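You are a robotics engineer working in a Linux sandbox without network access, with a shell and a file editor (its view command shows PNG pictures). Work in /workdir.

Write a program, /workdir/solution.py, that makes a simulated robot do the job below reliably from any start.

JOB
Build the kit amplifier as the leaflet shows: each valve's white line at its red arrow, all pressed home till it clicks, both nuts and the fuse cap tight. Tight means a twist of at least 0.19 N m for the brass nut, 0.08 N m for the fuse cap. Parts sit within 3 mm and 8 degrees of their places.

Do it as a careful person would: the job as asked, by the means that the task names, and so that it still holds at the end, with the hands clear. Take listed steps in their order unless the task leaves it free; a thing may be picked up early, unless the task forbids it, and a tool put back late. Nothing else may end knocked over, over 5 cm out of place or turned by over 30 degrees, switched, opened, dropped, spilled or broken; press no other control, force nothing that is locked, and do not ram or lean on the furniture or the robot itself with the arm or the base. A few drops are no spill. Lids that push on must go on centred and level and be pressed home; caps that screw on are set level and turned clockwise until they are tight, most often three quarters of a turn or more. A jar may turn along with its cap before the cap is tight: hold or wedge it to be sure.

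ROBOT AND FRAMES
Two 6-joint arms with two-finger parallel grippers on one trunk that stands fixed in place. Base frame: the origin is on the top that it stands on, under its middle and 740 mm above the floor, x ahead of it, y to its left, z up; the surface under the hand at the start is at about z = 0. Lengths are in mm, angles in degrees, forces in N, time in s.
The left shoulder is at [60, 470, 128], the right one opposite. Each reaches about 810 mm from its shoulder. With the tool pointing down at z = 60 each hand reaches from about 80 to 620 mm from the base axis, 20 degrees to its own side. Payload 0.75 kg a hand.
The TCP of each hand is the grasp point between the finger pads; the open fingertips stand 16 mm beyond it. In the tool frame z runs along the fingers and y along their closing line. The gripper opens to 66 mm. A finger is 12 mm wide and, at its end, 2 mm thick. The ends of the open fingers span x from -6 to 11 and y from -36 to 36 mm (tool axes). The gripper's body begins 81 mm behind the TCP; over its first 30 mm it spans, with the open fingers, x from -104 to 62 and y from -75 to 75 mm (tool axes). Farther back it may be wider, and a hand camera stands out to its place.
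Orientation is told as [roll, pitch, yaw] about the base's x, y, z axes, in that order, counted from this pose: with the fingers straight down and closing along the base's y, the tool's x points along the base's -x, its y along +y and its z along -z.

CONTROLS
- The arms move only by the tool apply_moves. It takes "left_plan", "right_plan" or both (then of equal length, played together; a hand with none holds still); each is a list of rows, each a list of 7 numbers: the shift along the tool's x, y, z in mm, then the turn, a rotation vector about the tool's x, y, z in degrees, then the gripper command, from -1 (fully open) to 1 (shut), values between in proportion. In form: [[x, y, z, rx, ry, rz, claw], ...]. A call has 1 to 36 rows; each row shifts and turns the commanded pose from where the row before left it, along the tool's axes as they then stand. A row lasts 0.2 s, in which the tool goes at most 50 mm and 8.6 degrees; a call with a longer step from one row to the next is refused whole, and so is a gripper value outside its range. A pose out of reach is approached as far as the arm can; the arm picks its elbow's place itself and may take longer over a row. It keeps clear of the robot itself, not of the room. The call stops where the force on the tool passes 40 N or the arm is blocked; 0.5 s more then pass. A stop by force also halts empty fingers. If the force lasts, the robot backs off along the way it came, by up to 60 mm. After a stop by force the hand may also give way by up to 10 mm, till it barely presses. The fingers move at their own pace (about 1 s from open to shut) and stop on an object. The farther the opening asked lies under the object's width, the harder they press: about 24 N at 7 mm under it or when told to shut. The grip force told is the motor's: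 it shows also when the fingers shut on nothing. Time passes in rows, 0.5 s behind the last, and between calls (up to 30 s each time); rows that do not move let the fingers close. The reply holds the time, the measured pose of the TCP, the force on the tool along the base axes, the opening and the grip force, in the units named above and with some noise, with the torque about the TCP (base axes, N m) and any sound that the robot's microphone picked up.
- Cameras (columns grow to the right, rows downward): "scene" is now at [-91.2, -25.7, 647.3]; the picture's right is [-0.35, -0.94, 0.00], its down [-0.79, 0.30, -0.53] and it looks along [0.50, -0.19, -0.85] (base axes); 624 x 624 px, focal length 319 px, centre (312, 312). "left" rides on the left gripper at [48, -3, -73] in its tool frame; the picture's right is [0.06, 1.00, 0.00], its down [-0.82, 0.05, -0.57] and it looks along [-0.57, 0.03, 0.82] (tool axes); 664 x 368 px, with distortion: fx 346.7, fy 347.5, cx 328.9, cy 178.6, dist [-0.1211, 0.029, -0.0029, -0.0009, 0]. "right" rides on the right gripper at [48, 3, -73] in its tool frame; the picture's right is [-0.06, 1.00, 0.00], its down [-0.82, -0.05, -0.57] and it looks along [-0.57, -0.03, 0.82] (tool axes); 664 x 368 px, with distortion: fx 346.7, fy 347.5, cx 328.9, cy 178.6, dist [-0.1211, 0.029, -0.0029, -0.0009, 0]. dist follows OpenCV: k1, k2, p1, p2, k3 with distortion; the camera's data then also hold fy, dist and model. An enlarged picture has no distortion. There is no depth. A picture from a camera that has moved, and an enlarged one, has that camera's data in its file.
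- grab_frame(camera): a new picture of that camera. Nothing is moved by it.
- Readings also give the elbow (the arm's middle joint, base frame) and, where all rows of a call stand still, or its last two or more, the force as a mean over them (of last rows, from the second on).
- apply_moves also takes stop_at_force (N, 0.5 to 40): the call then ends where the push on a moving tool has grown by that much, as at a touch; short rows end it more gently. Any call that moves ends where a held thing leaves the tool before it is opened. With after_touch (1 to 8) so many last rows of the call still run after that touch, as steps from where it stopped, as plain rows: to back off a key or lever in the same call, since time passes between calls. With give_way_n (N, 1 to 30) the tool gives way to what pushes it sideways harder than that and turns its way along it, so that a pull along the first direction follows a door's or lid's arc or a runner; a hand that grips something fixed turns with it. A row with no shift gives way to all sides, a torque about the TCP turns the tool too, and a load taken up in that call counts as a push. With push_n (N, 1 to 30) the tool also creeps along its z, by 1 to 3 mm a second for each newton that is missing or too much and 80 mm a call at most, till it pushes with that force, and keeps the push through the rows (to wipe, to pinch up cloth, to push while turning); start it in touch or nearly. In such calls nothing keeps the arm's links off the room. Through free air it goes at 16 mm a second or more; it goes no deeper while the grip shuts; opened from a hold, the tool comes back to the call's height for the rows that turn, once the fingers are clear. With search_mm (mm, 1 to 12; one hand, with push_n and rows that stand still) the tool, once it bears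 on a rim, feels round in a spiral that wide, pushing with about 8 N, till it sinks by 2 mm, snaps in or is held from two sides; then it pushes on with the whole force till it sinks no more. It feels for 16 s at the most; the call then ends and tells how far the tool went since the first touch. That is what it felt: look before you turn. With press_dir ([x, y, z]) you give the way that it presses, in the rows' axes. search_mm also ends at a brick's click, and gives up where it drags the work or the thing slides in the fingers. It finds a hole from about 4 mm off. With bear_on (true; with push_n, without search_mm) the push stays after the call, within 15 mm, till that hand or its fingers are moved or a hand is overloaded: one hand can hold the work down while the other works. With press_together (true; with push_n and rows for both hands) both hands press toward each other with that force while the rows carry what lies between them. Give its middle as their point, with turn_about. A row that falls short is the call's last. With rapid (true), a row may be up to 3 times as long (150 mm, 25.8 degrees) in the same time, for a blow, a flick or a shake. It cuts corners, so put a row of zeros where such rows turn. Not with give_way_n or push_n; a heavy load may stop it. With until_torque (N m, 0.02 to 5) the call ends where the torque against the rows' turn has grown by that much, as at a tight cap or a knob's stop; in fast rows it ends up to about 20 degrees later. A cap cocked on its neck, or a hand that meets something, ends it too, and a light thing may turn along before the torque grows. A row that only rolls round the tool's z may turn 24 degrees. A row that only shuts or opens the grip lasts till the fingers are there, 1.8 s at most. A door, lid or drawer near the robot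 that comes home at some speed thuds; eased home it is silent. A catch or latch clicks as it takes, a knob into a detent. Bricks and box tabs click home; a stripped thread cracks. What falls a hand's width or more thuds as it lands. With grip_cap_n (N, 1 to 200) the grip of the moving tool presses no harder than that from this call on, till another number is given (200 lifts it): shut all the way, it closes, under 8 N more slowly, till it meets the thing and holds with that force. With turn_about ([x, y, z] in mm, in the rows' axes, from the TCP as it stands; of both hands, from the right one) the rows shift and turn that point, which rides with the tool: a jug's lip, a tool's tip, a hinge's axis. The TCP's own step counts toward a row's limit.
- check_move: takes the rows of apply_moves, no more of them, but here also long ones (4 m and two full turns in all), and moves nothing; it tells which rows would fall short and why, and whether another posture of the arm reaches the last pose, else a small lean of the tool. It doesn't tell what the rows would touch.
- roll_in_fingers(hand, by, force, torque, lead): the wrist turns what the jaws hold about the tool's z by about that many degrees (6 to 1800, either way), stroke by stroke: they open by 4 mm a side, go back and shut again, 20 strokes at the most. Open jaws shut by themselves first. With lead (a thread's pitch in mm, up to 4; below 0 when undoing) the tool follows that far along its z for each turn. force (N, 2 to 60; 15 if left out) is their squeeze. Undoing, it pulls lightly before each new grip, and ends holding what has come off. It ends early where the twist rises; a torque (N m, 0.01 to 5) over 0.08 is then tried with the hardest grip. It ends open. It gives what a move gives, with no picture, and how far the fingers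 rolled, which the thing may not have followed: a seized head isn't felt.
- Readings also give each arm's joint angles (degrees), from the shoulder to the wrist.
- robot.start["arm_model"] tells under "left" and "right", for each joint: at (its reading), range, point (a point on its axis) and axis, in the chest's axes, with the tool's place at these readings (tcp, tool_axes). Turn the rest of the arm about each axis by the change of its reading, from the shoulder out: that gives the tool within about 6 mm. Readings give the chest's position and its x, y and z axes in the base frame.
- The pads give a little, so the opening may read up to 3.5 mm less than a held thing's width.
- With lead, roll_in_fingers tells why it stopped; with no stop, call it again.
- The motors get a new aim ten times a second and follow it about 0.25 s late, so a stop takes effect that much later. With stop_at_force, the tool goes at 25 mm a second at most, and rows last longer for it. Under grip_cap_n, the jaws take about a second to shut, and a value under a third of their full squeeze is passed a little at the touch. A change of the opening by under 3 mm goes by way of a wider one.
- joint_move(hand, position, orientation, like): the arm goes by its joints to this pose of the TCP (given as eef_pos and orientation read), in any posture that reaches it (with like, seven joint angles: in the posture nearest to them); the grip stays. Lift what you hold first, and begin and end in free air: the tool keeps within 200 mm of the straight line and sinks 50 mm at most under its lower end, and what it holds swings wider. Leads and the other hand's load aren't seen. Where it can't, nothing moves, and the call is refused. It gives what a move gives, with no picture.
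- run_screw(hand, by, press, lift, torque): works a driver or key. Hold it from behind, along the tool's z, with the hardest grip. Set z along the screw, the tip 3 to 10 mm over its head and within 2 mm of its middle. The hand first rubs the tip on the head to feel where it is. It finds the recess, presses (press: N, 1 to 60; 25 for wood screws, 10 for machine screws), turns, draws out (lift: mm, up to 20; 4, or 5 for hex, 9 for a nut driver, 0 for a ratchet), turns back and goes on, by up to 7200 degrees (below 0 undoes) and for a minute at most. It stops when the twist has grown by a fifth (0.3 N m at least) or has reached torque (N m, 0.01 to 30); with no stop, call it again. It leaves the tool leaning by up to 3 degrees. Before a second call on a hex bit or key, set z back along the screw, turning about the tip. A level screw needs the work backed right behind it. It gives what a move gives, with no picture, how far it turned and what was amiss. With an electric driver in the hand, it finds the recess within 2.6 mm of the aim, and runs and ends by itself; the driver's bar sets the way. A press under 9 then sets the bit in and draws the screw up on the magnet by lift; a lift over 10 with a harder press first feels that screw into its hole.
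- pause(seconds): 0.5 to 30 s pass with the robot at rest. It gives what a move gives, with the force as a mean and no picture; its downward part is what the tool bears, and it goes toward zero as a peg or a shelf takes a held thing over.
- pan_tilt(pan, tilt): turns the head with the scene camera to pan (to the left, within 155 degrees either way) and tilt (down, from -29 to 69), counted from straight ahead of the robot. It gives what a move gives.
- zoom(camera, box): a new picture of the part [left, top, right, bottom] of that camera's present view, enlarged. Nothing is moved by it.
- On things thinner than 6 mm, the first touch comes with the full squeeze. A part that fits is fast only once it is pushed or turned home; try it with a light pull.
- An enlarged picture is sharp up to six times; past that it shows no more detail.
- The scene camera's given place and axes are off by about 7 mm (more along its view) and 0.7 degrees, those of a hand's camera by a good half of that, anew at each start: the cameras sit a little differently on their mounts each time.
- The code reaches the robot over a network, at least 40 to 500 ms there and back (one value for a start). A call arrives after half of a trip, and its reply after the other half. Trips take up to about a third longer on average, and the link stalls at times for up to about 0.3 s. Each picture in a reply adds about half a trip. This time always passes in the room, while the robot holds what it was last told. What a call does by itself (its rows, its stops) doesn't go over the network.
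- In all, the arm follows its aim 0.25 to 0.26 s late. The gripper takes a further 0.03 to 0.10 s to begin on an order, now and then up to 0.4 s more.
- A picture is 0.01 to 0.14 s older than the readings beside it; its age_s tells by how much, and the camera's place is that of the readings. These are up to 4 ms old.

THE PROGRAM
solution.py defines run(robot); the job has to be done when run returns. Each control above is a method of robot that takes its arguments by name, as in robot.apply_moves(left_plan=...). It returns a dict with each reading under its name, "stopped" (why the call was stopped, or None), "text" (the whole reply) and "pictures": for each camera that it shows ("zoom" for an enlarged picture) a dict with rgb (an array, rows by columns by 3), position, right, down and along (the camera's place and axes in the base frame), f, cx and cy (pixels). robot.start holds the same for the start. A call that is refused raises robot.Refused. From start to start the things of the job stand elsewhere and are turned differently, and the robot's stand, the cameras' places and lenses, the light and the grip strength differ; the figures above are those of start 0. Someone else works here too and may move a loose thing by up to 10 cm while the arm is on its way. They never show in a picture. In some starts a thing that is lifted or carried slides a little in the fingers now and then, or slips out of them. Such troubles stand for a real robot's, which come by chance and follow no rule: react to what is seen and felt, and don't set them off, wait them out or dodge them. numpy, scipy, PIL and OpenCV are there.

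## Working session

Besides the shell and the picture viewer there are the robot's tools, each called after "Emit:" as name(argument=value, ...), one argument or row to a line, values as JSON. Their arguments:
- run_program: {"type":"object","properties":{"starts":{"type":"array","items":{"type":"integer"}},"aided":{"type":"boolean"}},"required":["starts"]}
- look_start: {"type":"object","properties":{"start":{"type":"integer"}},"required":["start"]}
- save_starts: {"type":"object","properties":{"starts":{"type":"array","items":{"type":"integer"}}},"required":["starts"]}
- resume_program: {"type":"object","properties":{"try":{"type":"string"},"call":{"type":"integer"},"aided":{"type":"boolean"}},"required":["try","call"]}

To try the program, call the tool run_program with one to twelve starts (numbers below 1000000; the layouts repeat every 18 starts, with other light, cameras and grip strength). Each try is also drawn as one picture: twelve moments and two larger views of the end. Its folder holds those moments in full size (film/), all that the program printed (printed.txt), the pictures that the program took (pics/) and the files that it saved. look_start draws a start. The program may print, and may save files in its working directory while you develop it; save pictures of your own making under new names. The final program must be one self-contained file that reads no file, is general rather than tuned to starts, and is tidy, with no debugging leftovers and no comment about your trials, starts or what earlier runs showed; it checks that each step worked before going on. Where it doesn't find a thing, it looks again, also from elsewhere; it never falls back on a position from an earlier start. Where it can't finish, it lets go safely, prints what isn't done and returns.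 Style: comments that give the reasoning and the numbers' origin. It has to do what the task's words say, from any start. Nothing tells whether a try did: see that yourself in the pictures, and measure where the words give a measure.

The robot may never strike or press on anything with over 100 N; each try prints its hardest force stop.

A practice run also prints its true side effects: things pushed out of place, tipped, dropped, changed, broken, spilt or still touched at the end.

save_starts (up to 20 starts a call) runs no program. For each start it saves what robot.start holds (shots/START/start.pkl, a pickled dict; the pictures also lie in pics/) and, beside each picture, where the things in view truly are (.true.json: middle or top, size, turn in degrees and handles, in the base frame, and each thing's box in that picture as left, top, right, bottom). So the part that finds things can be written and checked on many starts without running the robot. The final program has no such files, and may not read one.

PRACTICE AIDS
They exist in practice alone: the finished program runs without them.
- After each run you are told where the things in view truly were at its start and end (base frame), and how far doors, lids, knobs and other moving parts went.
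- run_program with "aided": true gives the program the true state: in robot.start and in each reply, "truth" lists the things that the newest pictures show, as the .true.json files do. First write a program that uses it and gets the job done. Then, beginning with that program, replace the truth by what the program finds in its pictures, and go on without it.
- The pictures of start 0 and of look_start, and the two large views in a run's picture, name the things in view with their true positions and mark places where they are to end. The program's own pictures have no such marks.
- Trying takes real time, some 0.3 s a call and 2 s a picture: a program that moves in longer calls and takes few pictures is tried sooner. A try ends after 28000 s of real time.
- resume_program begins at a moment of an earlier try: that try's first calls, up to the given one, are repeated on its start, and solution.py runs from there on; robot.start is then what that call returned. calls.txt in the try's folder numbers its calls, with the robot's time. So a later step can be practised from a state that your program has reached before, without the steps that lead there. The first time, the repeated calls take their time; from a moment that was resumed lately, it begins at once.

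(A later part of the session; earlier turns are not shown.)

```bash
cd /workdir && cat src/40_arm.py
```

```text
# ---------------------------------------------------------------------------------------------
# The arms. Links and ranges are those of robot.start["arm_model"]; both arms are counted with
# the right arm's signs, and the joint that has no range is left out.
# ---------------------------------------------------------------------------------------------

UPPER_ARM, UPPER_ARM_BEND = np.hypot(60, 300), np.degrees(np.arctan2(60, 300))
FOREARM, WRIST_TO_TCP, OPENING = 300.0, 199.7, 66.0
TOOL_DOWN = turn(1, 180)
# Kept a few degrees inside the true ranges, and clear of the straight elbow and wrist.
JOINT_LOW = np.array([-165, -95, 24, -150, 12, -170])
JOINT_HIGH = np.array([165, 66, 168, 150, 123, 170])


def links(shoulder, q):
    """Frames at the six joints (the axes are z, y, y, z, y, z) and at the TCP."""
    waist = shift(*shoulder) @ turn(2, q[0])
    upper = waist @ turn(1, q[1])
    elbow = upper @ shift(60, 0, 300) @ turn(1, q[2])
    forearm = elbow @ turn(2, q[3])
    wrist = forearm @ shift(z=FOREARM) @ turn(1, q[4])
    hand = wrist @ turn(2, q[5])
    return waist, upper, elbow, forearm, wrist, hand, hand @ shift(z=WRIST_TO_TCP)


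def joints(shoulder, tools):
    """Joint angles for tool poses, elbow up; NaN where one is too far off."""
    wrist = tools[..., :3, 3] - WRIST_TO_TCP * tools[..., :3, 2] - shoulder
    cosine = (length(wrist) ** 2 - UPPER_ARM ** 2 - FOREARM ** 2) / (2 * UPPER_ARM * FOREARM)
    bend = np.arccos(np.where(abs(cosine) < 1, cosine, np.nan))
    waist = np.arctan2(wrist[..., 1], wrist[..., 0])
    upper = (np.arctan2(length(wrist[..., :2]), wrist[..., 2])
             - np.arctan2(FOREARM * np.sin(bend), UPPER_ARM + FOREARM * np.cos(bend)))
    # The rows of the tool's axes, turned back by the waist and by the forearm's pitch.
    x, y, z = np.moveaxis(tools[..., :3, :3], -2, 0)
    c, s = np.cos(waist)[..., None], np.sin(waist)[..., None]
    x, y = c * x + s * y, c * y - s * x
    c, s = np.cos(upper + bend)[..., None], np.sin(upper + bend)[..., None]
    x, z = c * x - s * z, s * x + c * z
    q = [waist, upper, bend, np.arctan2(y[..., 2], x[..., 2]),
         np.arctan2(np.hypot(x[..., 2], y[..., 2]), z[..., 2]), np.arctan2(z[..., 1], -z[..., 0])]
    return np.degrees(np.stack(q, -1)) + (0, -UPPER_ARM_BEND, UPPER_ARM_BEND, 0, 0, 0)


def slack(q):
    """How far each joint hangs from its command, and how far its friction lets it trail.

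    Both follow the levers of the links' weights; the factors are fitted to steps in free air.
    """
    a = np.radians([q[1] + UPPER_ARM_BEND, q[1] + q[2], q[3], q[4]])
    (upper, fore, roll, pitch), c = np.sin(a), np.cos(a)
    hand = fore * c[3] + c[1] * pitch * c[2]
    sag = (0, 1.1 * upper + 0.6 * fore + 0.1 * hand, 0.55 * fore + 0.1 * hand,
           -0.55 * fore * pitch * roll, 0.35 * (c[1] * pitch + fore * c[3] * c[2]), 0)
    band = 0.25, max(0.48 * (upper + fore + 0.67 * hand) - 0.05, 0.15), 0.45, 0.15, 0.1, 0.22
    return np.array(sag), np.array(band)


class Calibration:
    """A Kalman filter for all that the readings get wrong.

    For each arm: six joint offsets, its camera's seat (a twist) and the give of its three
    pitch joints under their own weight. Then the scene camera's seat and the chassis's pose.
    Every picture of the chassis ties them together.
    """

    ARM = {"left": slice(0, 15), "right": slice(15, 30)}
    SEAT = {"left": slice(6, 12), "right": slice(21, 27), "scene": slice(30, 36)}
    CHASSIS = slice(36, 42)

    def __init__(self):
        arm = [1.5, 1.5, 1.5, 2.5, 2.5, 2.5] + [3] * 3 + [0.4] * 3 + [0.4] * 3
        self.x = np.zeros(42)
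        self.covariance = np.diag(np.array(arm * 2 + [6, 6, 9] + [0.6] * 3 + [1] * 6) ** 2)
        self.anchor = np.eye(4)
        self.arms = {}

    def free_chassis(self, rough):
        """Forgets where the chassis was; it still stands flat on the table."""
        self.anchor = rough
        self.x[self.CHASSIS] = 0
        self.covariance[self.CHASSIS] = self.covariance[:, self.CHASSIS] = 0
        self.covariance[self.CHASSIS, self.CHASSIS] = np.diag(
            np.array([20, 20, 0.5, 0.03, 0.03, 4]) ** 2)

    def chassis(self, x=None):
        return self.anchor @ twist((self.x if x is None else x)[self.CHASSIS])

    def offsets(self, name, q, x=None):
        """True minus read joint angles. The give follows the lever of the links beyond."""
        own = (self.x if x is None else x)[self.ARM[name]]
        upper, fore, hand = np.sin(np.radians(np.cumsum(q[[1, 2, 4]]) + (UPPER_ARM_BEND, 0, 0)))
        return own[:6] + (0, own[12] * (upper + 0.6 * fore + 0.2 * hand),
                          own[13] * (fore + 0.3 * hand), 0, own[14] * hand, 0)

    def camera(self, view, x=None):
        x = self.x if x is None else x
        seat = twist(x[self.SEAT[view.camera]])
        if view.camera == "scene":
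            return view.stated @ seat
        arm = self.arms[view.camera]
        q = view.joints + self.offsets(arm.name, view.joints, x)
        return links(arm.shoulder, q)[-1] @ arm.mount @ seat

    def apparent(self, view):
        """How the chassis's apparent pose in a view depends on the state, and its covariance."""
        back = inverse(self.chassis()) @ self.camera(view)
        _, slopes = derivative(
            lambda x: untwist(back @ inverse(self.camera(view, x)) @ self.chassis(x)), self.x)
        # What no constant explains, about the camera: 0.25 mm and 0.05 degrees a picture.
        _, loose = derivative(lambda x: untwist(back @ twist(x) @ inverse(back)), np.zeros(6))
        noise = loose @ np.diag(np.array([0.25] * 3 + [0.05] * 3) ** 2) @ loose.T
        return slopes, noise, slopes @ self.covariance @ slopes.T + noise

    def learn(self, view, fit, slopes, noise):
        """Takes in a fit that was made with the expectation from apparent() as its prior."""
        expected = slopes @ self.covariance @ slopes.T + noise
        gain = self.covariance @ slopes.T @ np.linalg.inv(expected)
        seen, before = inverse(view.pose) @ fit.pose, self.x
        for _ in range(3):
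            miss = untwist(inverse(self.chassis()) @ self.camera(view) @ seen)
            self.x = before + gain @ (miss + slopes @ (self.x - before))
        self.covariance = self.covariance - gain @ (expected - fit.covariance) @ gain.T
        if view.camera != "scene":
            # Load and posture change the offsets a little, so the filter never quite freezes.
            first = self.ARM[view.camera].start
            self.covariance[range(first, first + 6), range(first, first + 6)] += 0.02 ** 2
        view.pose = self.chassis() @ inverse(seen)


def hand_pieces(width):
    """The gripper's convex pieces: two fingers, their two carriages and the body. Each is a pair
    of rectangles (x, x, y, y, z) in the tool frame."""
    tips, roots, carriages = ([(x0, x1, s * (width / 2 + y0), s * (width / 2 + y1), z) for s in (-1, 1)]
                              for x0, x1, y0, y1, z in
                              ((-6, 7, 0, 2.5, 16.5), (-27, 31, 2, 21, -45), (-23, 23, 3, 24, -75)))
    body = [(-26, 26, -76, 76, -75, -102), (26, 60, -13, 13, -68, -110),
            (-112, 30, -28, 28, -97, -140), (-36, 36, -36, 36, -140, -235)]
    return np.array([*zip(tips, roots), *zip(roots, carriages),
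                     *[(box[:5], box[:4] + box[5:]) for box in body]], float)


def corners(piece):
    return piece[:, [[0, 2, 4], [0, 3, 4], [1, 3, 4], [1, 2, 4]]].reshape(-1, 3)


def surface(pieces, step):
    """Points all over some pieces of the gripper, no farther apart than the step."""
    points = []
    for a, b in pieces:
        for share in np.linspace(0, 1, int(abs(b[4] - a[4]) / step) + 2):
            x0, x1, y0, y1, z = a + share * (b - a)
            x, y = np.meshgrid(np.linspace(x0, x1, int(abs(x1 - x0) / step) + 2),
                               np.linspace(y0, y1, int(abs(y1 - y0) / step) + 2))
            outer = (x == x0) | (x == x1) | (y == y0) | (y == y1) | (share == 0)
            points.append(np.stack([x, y, 0 * x + z], -1)[outer])
    return np.vstack(points)


def finger_points(width):
    pieces = hand_pieces(width)
    return np.vstack([surface(pieces[:2], 8), surface(pieces[2:4], 16)])


BODY_POINTS = surface(hand_pieces(0)[4:], 20)


class Arm:
    """One arm, moved by true poses of its TCP."""

    def __init__(self, robot, name, calibration):
        self.robot, self.name, self.calibration = robot, name, calibration
        calibration.arms[name] = self
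        model = robot.start["arm_model"][name]
        self.shoulder = np.add(robot.start["chest position"], model["point"][1])
        self.signs = np.array([model["axis"][0][2], 1, 1] * 2)[[0, 1, 2, 3, 4, 3]]
        self.sounds = []
        self.read(robot.start)
        self.mount = inverse(self.stated) @ stated_pose(robot.start["pictures"][name])
        self.command = self.stated
        self.synced = False
        self.extra, self.doubt = np.zeros((6, 2)), np.tile(np.diag([0.3, 0.1]) ** 2, (6, 1, 1))
        self.claw = -1.0
        # The part in the fingers, and its pose in the tool frame.
        self.load = self.hold = None

    def read(self, reply):
        self.reply = reply
        axes = Rotation.from_euler("xyz", reply[self.name + "_orientation"], degrees=True)
        self.stated = frame(axes.as_matrix(), reply[self.name + "_eef_pos"]) @ TOOL_DOWN
        self.q = self.joints_at(self.stated)
        self.width = reply[self.name + "_width"]
        self.sounds += [reply["heard"]] if "heard" in reply else []
        return reply

    def joints_at(self, stated):
        """The joint readings are rounded to 0.1 degree, the pose is finer: use that if it can."""
        told = np.delete(self.reply[self.name + "_joint angles"], 2) * self.signs
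        q = joints(self.shoulder, stated)
        return told + wrap(q - told) if q[2] > 20 else told

    def pose_at(self, q):
        return links(self.shoulder, q + self.calibration.offsets(self.name, q))[-1]

    @property
    def pose(self):
        return self.pose_at(self.q)

    def solve(self, pose):
        """Joint readings that give a true pose; None out of reach."""
        q = joints(self.shoulder, pose)
        q = q - self.calibration.offsets(self.name, q - self.calibration.offsets(self.name, q))
        return q if (q > JOINT_LOW).all() and (q < JOINT_HIGH).all() else None

    def elbow_y(self, q):
        waist, upper = np.radians(q[..., 0]), np.radians(q[..., 1] + UPPER_ARM_BEND)
        return self.shoulder[1] + UPPER_ARM * np.sin(upper) * np.sin(waist)

    def reach(self, pose):
        q = self.solve(pose)
        if q is None:
            raise Trouble("out of reach")
        return q

    def play(self, commands):
        """Plays commanded joint angles, a row for each, split up where a row would be too long."""
        rows = []
        for q in commands:
            goal = links(self.shoulder, q)[-1]
            whole = untwist(inverse(self.command) @ goal)
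            only_rolls = abs(whole[:5]).max() < 0.02
            count = int(max(length(whole[:3]) / 48, length(whole[3:]) / (23.9 if only_rolls else 8.4))) + 1
            for left in range(count, 0, -1):
                step = untwist(inverse(self.command) @ goal) / left
                step[:5] *= not only_rolls
                self.command = self.command @ twist(step)
                rows.append([*map(float, step), float(self.claw)])
        for first in range(0, len(rows), 36):
            reply = self.send(rows[first:first + 36])
            if reply["stopped"]:
                break
        return reply

    def send(self, rows, **options):
        reply = self.read(self.robot.apply_moves(**{self.name + "_plan": rows}, **options))
        if reply["stopped"] or "out of reach" in reply["text"] or "push_n" in options:
            # After a stop or a guided move the robot's command is only roughly known.
            self.command, self.synced = self.stated, False
        return reply

    def sync(self):
        """joint_move takes an absolute pose, which makes the command known again. For free air."""
        if self.synced:
            return
        goal = links(self.shoulder, self.resting(self.q))[-1]
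        turns = Rotation.from_matrix((goal @ TOOL_DOWN)[:3, :3]).as_euler("xyz", degrees=True)
        try:
            self.read(self.robot.joint_move(
                hand=self.name, position=goal[:3, 3].tolist(), orientation=turns.tolist(),
                like=self.reply[self.name + "_joint angles"]))
            self.command, self.synced = goal, True
        except self.robot.Refused:
            pass

    def resting(self, q):
        """The command under which the joints stay at q."""
        return q - slack(q)[0] - self.extra[:, 0]

    def leading(self, path):
        """Commands for a run of joint angles, each just far enough ahead to make its joint slide."""
        ways = np.tanh(np.diff([self.q, *path], axis=0) / 0.06)
        return [self.resting(q) + (slack(q)[1] - self.extra[:, 1]) * way for q, way in zip(path, ways)]

    def permits(self, *poses):
        """Whether the robot would go through some poses; it keeps well off its own body."""
        path = [*map(self.solve, poses)]
        if any(q is None for q in path):
            return False
        self.sync()
        commands = self.leading([*np.linspace(self.q, path[0], 8)[1:], *path[1:]])
        goals = [self.command] + [links(self.shoulder, q)[-1] for q in commands]
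        rows = [[*map(float, untwist(inverse(a) @ b)), self.claw] for a, b in zip(goals, goals[1:])]
        return "short" not in self.robot.check_move(**{self.name + "_plan": rows})["text"]

    def follow(self, path, touching=False):
        """Runs along joint angles. The lead is taken back at the end, or the joints would creep on."""
        steps, commands = np.diff([self.q, *path], axis=0), self.leading(path)
        reply = self.play(commands + [commands[-1], self.resting(path[-1])])
        if reply["stopped"] and not touching:
            raise Trouble(reply["stopped"])
        if self.synced and not touching:
            self.learn(self.q - path[-1], np.tanh(steps[-1] / 0.06), abs(steps).sum())

    def wind(self, command):
        """Turns the hand clockwise to a command; returns the torque against that, in N m."""
        reply = self.play([command])
        if reply["stopped"]:
            raise Trouble(reply["stopped"])
        return -self.pose[:3, 2] @ reply[self.name + "_moment"]

    def learn(self, miss, way, travelled):
        """A Kalman filter for each joint: how much more it hangs and how much less it trails than
        slack() says. A joint lands within about 0.12 degree; its sag drifts as the arm travels."""
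        self.doubt[:, 0, 0] += min(0.001 * travelled, 0.05)
        self.doubt[:, 1, 1] += 0.0005
        slopes = np.stack([np.ones(6), way], 1) * (abs(way) > 0.8)[:, None]
        both = (self.doubt @ slopes[..., None])[..., 0]
        gain = both / ((both * slopes).sum(1) + 0.12 ** 2)[:, None]
        self.extra = np.clip(self.extra + gain * miss[:, None], (-3, -0.4), (3, 0.2))
        self.doubt -= gain[:, :, None] * both[:, None]

    def settle(self, goal, within=0.8, point=(0, 0, 0)):
        """Nudges the joints till a point of the tool frame is so near to where the goal puts it.

        Errors in height count less. The wrist joints jump by 0.3 degree when they break free, so
        they are left alone once the tool points right to 0.8 degree, and each try asks for less.
        """
        for nudges in range(8):
            miss = put(goal, point) - put(self.pose, point)
            askew = length(untwist(inverse(goal) @ self.pose)[3:]) > 0.8
            if nudges == 7 or not askew and length(miss * (1, 1, 0.4)) < within + 0.15 * nudges:
                return
            if askew:
                self.follow([self.reach(goal)])
            else:
                _, slopes = derivative(
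                    lambda q: put(self.pose_at(np.r_[q, self.q[3:]]), point), self.q[:3])
                self.follow([self.q + np.r_[np.linalg.solve(slopes, miss), 0, 0, 0]])

    def sweep(self, *stops):
        """Joint angles from here through the stops, one set for each row, slower at the end."""
        path, q = [], self.q
        for stop in stops:
            marks = [self.pose_at(q + (stop - q) * k / 4) for k in range(5)]
            steps = np.array([untwist(inverse(a) @ b) for a, b in zip(marks, marks[1:])])
            count = int(4 * max(length(steps[:, :3]).max() / 40, length(steps[:, 3:]).max() / 7.5)) + 1
            path += [q + (stop - q) * (k + 1) / count for k in range(count)]
            q = stop
        before = path[-2] if len(path) > 1 else self.q
        return np.array(path[:-1] + [before + 0.7 * (q - before), q])

    def line(self, goal, step, touching=False):
        """Goes straight to a pose, by at most so many mm a row."""
        if not touching:
            self.sync()
        start = self.pose
        whole = untwist(inverse(start) @ goal)
        count = int(max(length(whole[:3]) / step, length(whole[3:]) / 6)) + 1
        self.follow([self.reach(between(start, goal, (k + 1) / count)) for k in range(count)], touching)

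    def rise(self, height):
        """Lifts the command straight up from wherever a push has left it."""
        rows = int(height / 4) + 1
        self.command = lifted(self.command, height)
        return self.send([[*map(float, height / rows * self.stated[2, :3]), 0.0, 0.0, 0.0, self.claw]] * rows)

    def still(self, count):
        return [[0.0] * 6 + [self.claw]] * count

    def press(self, force, rows=6, **options):
        """Pushes straight down, however the tool leans."""
        return self.send(self.still(rows), push_n=force, press_dir=(-self.pose[2, :3]).tolist(), **options)

    def set_opening(self, width):
        """The fingers follow during the next rows."""
        self.claw = float(np.clip(1 - 2 * width / OPENING, -1, 1))

    def jaws(self, width):
        self.set_opening(width)
        self.send(self.still(1))
```

```bash
cd /workdir && cat src/50_room.py src/60_bench.py
```

```text
# ---------------------------------------------------------------------------------------------
# Keeping clear of things
# ---------------------------------------------------------------------------------------------

AMPLE = 20.0


def clearances(solids, poses, points):
    """For each pose, how near its points come to the table or a solid (AMPLE at the most)."""
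    poses = np.asarray(poses)
    placed = points @ poses[:, :3, :3].transpose(0, 2, 1) + poses[:, None, :3, 3]
    least = np.minimum(placed[..., 2].min(1), AMPLE)
    owner, placed = np.repeat(np.arange(len(poses)), len(points)), placed.reshape(-1, 3)
    low, high = placed.min(0) - AMPLE, placed.max(0) + AMPLE
    for solid in solids:
        if (solid.low < high).all() and (solid.high > low).all():
            near = np.flatnonzero(placed[:, 2] < solid.high[2] + AMPLE)
            for axis in range(2):
                along = placed[near, axis]
                near = near[(along > solid.low[axis] - AMPLE) & (along < solid.high[axis] + AMPLE)]
            np.minimum.at(least, owner[near], solid.gap(placed[near]))
    return least


def route(arm, goal, solids, points, wall):
    """Joint angles to pass on the way to a tool pose: up, across and down, as low as is clear.

    It keeps 12 mm from the solids, though near its ends it need be no clearer than they are.
    Long ways pass over the tallest loose part (108 mm), in case one has been moved unseen.
    """
    def overhead(pose, level):
        """Raises the lowest point to a level. The hand leans about that point: toward the
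        shoulder when it is too far off, away from it when the arm would fold too tightly."""
        lowest = min(put(pose, points), key=lambda point: point[2])
        stops, rise = [], level - lowest[2]
        axis = unit(np.cross(EZ, arm.shoulder - lowest))
        for step in np.diff(np.r_[0:rise:25, max(rise, 0)]):
            pose, lowest = lifted(pose, step), lowest + step * EZ
            for _ in range(20):
                q = arm.solve(pose)
                if q is not None and q[2] > 30 and arm.elbow_y(q) > wall + 36:
                    stops.append(q)
                    break
                sense = -1.5 if joints(arm.shoulder, pose)[2] > 80 else 1
                pose = shift(*lowest) @ twist(np.r_[0, 0, 0, sense * axis]) @ shift(*-lowest) @ pose
        return stops

    def shortfall(stops):
        path = [arm.q]
        for a, b in zip([arm.q] + stops, stops):
            count = int(abs(b - a) @ (0.6, 0.6, 0.5, 0.3, 0.3, 0.12)) + 1
            path += [a + (b - a) * (k + 1) / count for k in range(count)]
        poses = np.array([arm.pose_at(q) for q in path])
        gaps = np.minimum(clearances(solids, poses, points), arm.elbow_y(np.array(path)) - wall - 23)
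        away = length(poses[:, None, :3, 3] - poses[[0, -1], :3, 3])
        return (np.minimum((gaps[[0, -1]] - 1 + 0.05 * away).min(1), 12) - gaps).max()

    start, end, options = arm.pose, arm.reach(goal), []
    near = length(goal[:3, 3] - start[:3, 3]) < 70
    for tucked in (False, True):
        for level in (0, 90, 125, 170, 215, 280)[0 if near else 2:]:
            ups, downs = overhead(start, level), overhead(goal, level)[::-1] + [end]
            middle = []
            if tucked:
                # The arm folds before it swings round, which keeps it off the far things.
                folded = np.array([0, -15, 95, 0, 95, 0])
                middle = [folded + q * (1, 0, 0, 0, 0, 1) for q in ([arm.q, *ups][-1], downs[0])]
            options.append((shortfall(ups + middle + downs), ups + middle + downs))
            if options[-1][0] <= 0:
                return options[-1][1]
    missing, stops = min(options, key=lambda option: option[0])
    if missing > 8:
        raise Trouble("no clear way")
    return stops


# ---------------------------------------------------------------------------------------------
# The bench: what is known to be where, and how to find out
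# ---------------------------------------------------------------------------------------------

# The table within reach of the arms: x from, x to, y from, y to.
TABLE = (-60, 640, -680, 500)
AZIMUTHS = np.arange(0, 360, 10)
SPINS = np.array([turn(2, azimuth) for azimuth in AZIMUTHS])


def pointing_down(at, yaw=0.0, pitch=0.0):
    return shift(*at) @ turn(2, yaw) @ turn(1, pitch) @ TOOL_DOWN


def robot_solids():
    """The flange of the head's pole, and each arm's plate, base and the box behind it."""
    solids = [Solid(np.eye(4), 35, 52)]
    for y in (-470, 470):
        solids += [Solid(shift(60, y), 12, 99), Solid(shift(60, y), 100, 72),
                   Solid(shift(-70, y), 65, half=(65, 60))]
    return solids


class Bench:
    """The robot and its map of the table."""

    def __init__(self, robot):
        self.robot, self.calibration = robot, Calibration()
        self.arms = [Arm(robot, name, self.calibration) for name in ("left", "right")]
        self.loose, self.mounted, self.lookalikes = [], [], []
        self.racks, self.leaflets = [], []
        # For each kind of part that a hand has lost, where that happened.
        self.lost = {}
        # A wall may stand on the right, out of the pictures: it is taken to be as near as the
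        # arm's base and the parts allow.
        self.wall = -590.0
        self.overview = self.mosaic = self.clutter = None

    @property
    def chassis(self):
        return self.calibration.chassis()

    def supports(self):
        return ([shape.solid(pose) for shape, pose in self.racks]
                + [LEAFLET.solid(pose) for pose in self.leaflets]
                + [Solid(self.chassis, PLATE + 1, half=(162, 97))] + robot_solids())

    def parts(self, but=None):
        for part in self.mounted:
            part.pose = self.chassis @ part.seat
        return [part for part in self.loose + self.mounted + self.lookalikes if part is not but]

    def solids(self, but=None):
        """All that hides things."""
        return self.supports() + [part.solid for part in self.parts(but)]

    def obstacles(self, but=None):
        """All that a hand must keep off. The robot itself gives its pole a wide berth."""
        fittings = ([(at, PLATE + height, radius) for at, radius, height, _, _ in SOCKETS]
                    + [(at, 108, 3) for at in STUDS] + [(at, 63.5, 3) for at in SHAFTS]
                    + [(LAMP, 61, 4.6), (FUSE_HOLDER, 68, 7)])
        return (self.solids(but) + [Solid(self.chassis @ shift(*at), *size) for at, *size in fittings]
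                + [Solid(np.eye(4), 700, 26), Solid(np.eye(4), 40, 60),
                   Solid(shift(300, self.wall - 50), 900, half=(700, 50))])

    # Looking

    def look(self, camera, points=None, margin=12):
        """A picture with the hands masked; enlarged about some points, if those are given."""
        if points is None:
            view = self.view(self.robot.grab_frame(camera=camera)["pictures"][camera], camera)
        else:
            whole = self.overview
            if camera != "scene":
                whole = View(self.robot.start["pictures"][camera], camera)
                whole.joints = self.calibration.arms[camera].q
            whole.pose = self.calibration.camera(whole)
            pixels, scale = whole.project(points), whole.scale(points.mean(0))
            half = np.maximum(np.ptp(pixels, axis=0) / 2 + margin * scale, 32 * scale)
            half = whole.size * np.clip((half / whole.size).max(), 1 / 12, 1 / 2)
            middle = np.clip((pixels.min(0) + pixels.max(0)) / 2, half, whole.size - half)
            view = self.view(self.zoom(camera, *middle - half, *middle + half), camera)
        return view

    def zoom(self, camera, *box):
        return self.robot.zoom(camera=camera, box=[*map(float, box)])["pictures"]["zoom"]

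    def view(self, picture, camera):
        view = View(picture, camera)
        for arm in self.arms:
            if camera == arm.name:
                view.joints = arm.joints_at(view.stated @ inverse(arm.mount))
            if camera in ("scene", arm.name):
                for piece in hand_pieces(arm.width)[:None if camera == "scene" else 4]:
                    view.cover(put(arm.pose, corners(piece)))
        view.pose = self.calibration.camera(view)
        return view

    def fit_chassis(self, view, wide=False, learn=True, hiding=()):
        """Fits the chassis to a view; if that holds, the calibration learns from it."""
        def outline(view, pose):
            rows = chassis_outline(put(inverse(pose), view.eye))
            return unhidden(np.column_stack([put(pose, rows[:, :3]), rows]), view.eye, hiding)[:, 3:]

        hiding = [*hiding, *(part.solid for part in self.parts() if part in self.mounted)]
        slopes, noise, expected = self.calibration.apparent(view)
        if not learn:
            expected = expected + np.diag([1.5, 1.5, 0.5, 0.1, 0.1, 0.3]) ** 2
        start = self.chassis
        if wide:
            # Before calibration a hand's camera points wrong by up to 10 degrees, about any axis.
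            edges = EdgeMap(view, 2, 1.0)
            poses = [start @ turn(2, yaw) for yaw in (-6, -3, 0, 3, 6)]
            (_, offset), start = max(((edges.best(moved(pose, outline(view, pose)), 70), pose)
                                      for pose in poses), key=lambda entry: entry[0][0])
            swing = np.r_[0, 0, 0, np.degrees(offset[::-1] / view.focal * (-1, 1)), 0]
            start = view.pose @ twist(swing) @ inverse(view.pose) @ start
        fit = Fit([view], outline, self.chassis, expected, (8, 6, 4, 3, 2, 2)[0 if wide else 1:], start)
        fit.sound = fit.support > 0.45 and fit.hits > 25
        if learn and fit.sound:
            self.calibration.learn(view, fit, slopes, noise)
        return fit

    def find_chassis(self):
        self.overview = self.look("scene")
        for rough in [self.chassis] * bool(self.racks) + chassis_candidates(self.overview):
            self.calibration.free_chassis(rough)
            plate = put(rough, rectangle(-150, 150, -95, 95, PLATE, 30)[:, :3])
            if self.fit_chassis(self.look("scene", plate, 25), wide=True).sound:
                return
        raise Trouble("the chassis is not to be seen")

    def calibrate(self):
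        """Each hand looks at the chassis from five sides, high above all that stands about."""
        for arm in self.arms:
            higher = lifted(arm.pose, max(230 - arm.pose[2, 3], 0))
            stops = [q for q in map(arm.solve, (higher, self.home(arm))) if q is not None]
            arm.sync()
            arm.follow(arm.sweep(*stops))
        self.robot.pan_tilt(pan=0, tilt=60)
        self.find_chassis()
        for arm in self.arms:
            middle, good = self.chassis[:3, 3], 0
            for aside, pitch, height, back in ((0, 0, 220, 90), (60, 0, 190, 70), (0, -25, 190, 110),
                                               (-60, 0, 190, 70), (0, 15, 200, 70)):
                yaw = heading(middle - arm.shoulder) + aside
                way = (middle - put(turn(2, yaw), back * EX) - arm.shoulder) * (1, 1, 0)
                at = arm.shoulder * (1, 1, 0) + unit(way) * min(length(way), 470) + height * EZ
                q = arm.solve(pointing_down(at, yaw, pitch))
                if q is not None:
                    arm.sync()
                    arm.follow(arm.sweep(q))
                    good += self.fit_chassis(self.look(arm.name), wide=good < 3).sound
            arm.follow(arm.sweep(arm.reach(self.home(arm))))
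            if good < 3:
                raise Trouble(f"the {arm.name} hand's camera does not make out the chassis")

    def survey(self):
        """Maps the table from eight enlarged pictures of the scene camera, joined into one."""
        for arm in self.arms:
            self.park(arm)
        self.find_chassis()
        side = int(0.48 * self.overview.focal[0])
        tiles = [[self.zoom("scene", x, y, x + side, y + side) for x in 312 + side * np.arange(-2, 2)]
                 for y in (322 - side, 322)]
        joined = np.vstack([np.hstack([tile["rgb"] for tile in row]) for row in tiles])
        self.mosaic = self.view({**tiles[0][0], "rgb": joined}, "scene")
        self.overview.pose = self.mosaic.pose
        if not self.racks:
            self.map_furniture()
        self.map_parts()

    def map_furniture(self):
        for _ in range(2):
            pose = find_furniture([self.overview, self.mosaic], LEAFLET, range(-24, 25, 2),
                                  (380, 710, -500, 930), self.supports()[:-7])
            self.leaflets += [pose] * (pose is not None)
        for rack in RACKS:
            pose = find_furniture([self.mosaic], rack, range(-6, 7, 2), TABLE, self.supports()[:-7])
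            self.racks += [(rack, pose)] * (pose is not None)

    def map_parts(self):
        """Forgets the parts that are no longer where they were, and finds all that are missing."""
        def gone(part):
            hiding = in_the_way(self.solids(part), view, part.kind, part.pose)
            shown = unhidden(put(part.pose, part.kind.points), view.eye, hiding)
            return (view.shows(view.project(shown)).sum() > 0.5 * len(part.kind.points)
                    and recognised(view, part.kind, part.pose, STANDING, hiding, 2).score < 0.35)

        view = self.mosaic
        self.loose, self.lookalikes = ([part for part in parts if not gone(part)]
                                       for parts in (self.loose, self.lookalikes))
        self.adopt([view], self.missing(), TABLE)
        plate = Solid(self.chassis, PLATE, half=(150, 95))
        self.adopt([view], {kind: 1 for kind in self.missing() if kind in self.lost},
                   np.c_[plate.low, plate.high][:2].ravel(), PLATE)
        # Edges that no known thing explains may be those of something low, like another kit's parts.
        plain = view.without(self.solids())
        plain.covered = cv2.dilate(plain.covered, np.ones((9, 9)))
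        edges = np.clip((view.slopes - 3) / 6, 0, 1) * (plain.covered == 0)
        self.clutter = cv2.GaussianBlur(edges.astype(np.float32), (0, 0), 3 * view.scale(300 * EX))

    def missing(self):
        have = [part.kind for part in self.loose + self.mounted]
        return {kind: kind.count - have.count(kind) for kind in KINDS if have.count(kind) < kind.count}

    def adopt(self, views, wanted, zone, level=0.0):
        found = find_parts(views, wanted, zone, self.supports(), self.racks, self.parts(), level)
        self.loose += found
        self.wall = min([self.wall] + [part.centre[1] - 95 for part in found])
        return found

    def cluttered(self, points):
        """How much unexplained detail the scene camera saw at some points, from 0 to 1."""
        return self.mosaic.sample(self.mosaic.project(points), self.clutter)[..., 0]

    def in_sight(self, view, points):
        """Which points a view shows."""
        shown = view.shows(view.project(points))
        for solid in self.solids():
            shown &= ~solid.hides(points, view.eye)
        return shown

    def search(self, kind):
        """Looks for a part with the hands' cameras: first where the scene camera can't see, and
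        near where it was lost. Failing that, what was turned down before gets another look."""
        x, y = np.meshgrid(np.arange(*TABLE[:2], 20), np.arange(*TABLE[2:], 20))
        spots = np.stack([x.ravel(), y.ravel(), 0.0 * x.ravel() + 14], 1)
        if kind in self.lost:
            spots[Solid(self.chassis, PLATE, half=(150, 95)).gap(spots) < 0, 2] += PLATE
        far = np.min([length(spots - arm.shoulder) for arm in self.arms], 0)
        free = np.min([solid.gap(spots) for solid in self.supports()], 0) > 12
        costs = (3 * length(spots - self.lost[kind]) if kind in self.lost else far)
        order = np.argsort(costs + 600 * self.in_sight(self.mosaic, spots))
        spots = spots[order][(free & (far < 660))[order]]
        while len(spots):
            level = spots[:, 2] == spots[0, 2]
            near = level & (length(spots - spots[0]) < 70)
            middle = spots[near].mean(0)
            view = self.look_from_above(middle)
            if view is not None:
                zone = np.repeat(middle[:2], 2) + (-130, 130, -130, 130)
                if self.adopt([view], {kind: 1}, zone, middle[2] - 14):
                    return
                near = level & (length(spots - middle) < 110) & self.in_sight(view, spots)
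            near[0] = True
            spots = spots[~near]
        doubted = [part for part in self.lookalikes if part.kind is kind]
        if not doubted:
            raise Trouble(f"no {kind.name} is to be found")
        self.lookalikes.remove(doubted[0])
        self.loose.append(doubted[0])

    def look_from_above(self, point):
        """A hand's picture of a point from 230 mm away; None if no hand has a clear view."""
        arm = min(self.arms, key=lambda arm: length(arm.shoulder - point))
        # The camera looks between the fingers at this point of the tool frame.
        aim = put(arm.mount, 230 * unit(np.array([0, -0.2, 1])))
        tilts = np.array([turn(1, tilt) for tilt in (0, 20, -20, 40)])
        tools = (shift(*point) @ SPINS[::3, None, None] @ tilts[:, None] @ SPINS[::3] @ TOOL_DOWN
                 @ shift(*-aim)).reshape(-1, 4, 4)
        eyes = (tools @ arm.mount)[:, :3, 3]
        costs = self.strain(arm, tools) + 8 * (1 - unit(eyes - point)[:, 2])
        hand = np.vstack([BODY_POINTS, finger_points(OPENING)])
        for k in np.argsort(costs)[:min(np.isfinite(costs).sum(), 100)]:
            if (len(unhidden(point[None], eyes[k], self.supports()))
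                    and clearances(self.obstacles(), tools[k:k + 1], hand) > 15):
                self.take_turn(arm)
                arm.set_opening(OPENING)
                self.travel(arm, tools[k])
                return self.look(arm.name)
        return None

    # Moving about

    def strain(self, arm, tools):
        """What a posture costs: nothing with all joints well within their ranges, infinity beyond.

        The elbow has the widest margin, since the joints jitter when the arm is nearly straight.
        """
        q = joints(arm.shoulder, tools) - self.calibration.offsets(arm.name, np.zeros(6))
        low, high = q - JOINT_LOW, JOINT_HIGH - q
        cramped = np.maximum(1 - np.minimum(low / (20, 20, 45, 30, 20, 20), high / 15), 0)
        cost = cramped ** 2 @ (4, 4, 7, 4, 4, 2) + (q[..., 3] / 60) ** 2
        possible = (np.minimum(low, high) > 3).all(-1) & (arm.elbow_y(q) > self.wall + 35)
        return np.where(possible, cost, np.inf)

    @staticmethod
    def home(arm):
        """Where a hand waits: out of the other's way and of the scene camera's view of the table."""
        return pointing_down((300, arm.shoulder[1], 280))

    def park(self, arm):
        if length(arm.pose[:3, 3] - self.home(arm)[:3, 3]) > 60:
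            self.travel(arm, self.home(arm))

    def take_turn(self, arm):
        for other in self.arms:
            if other is not arm:
                self.park(other)

    def travel(self, arm, goal):
        """Takes a hand, and what it holds, through free air to a pose."""
        width = arm.width if arm.load else max(arm.width, (1 - arm.claw) * OPENING / 2)
        points = [BODY_POINTS, finger_points(width)]
        if arm.load:
            points.append(put(arm.hold, arm.load.kind.points))
        arm.sync()
        stops = route(arm, goal, self.obstacles(arm.load), np.vstack(points), self.wall)
        arm.follow(arm.sweep(*stops))
```

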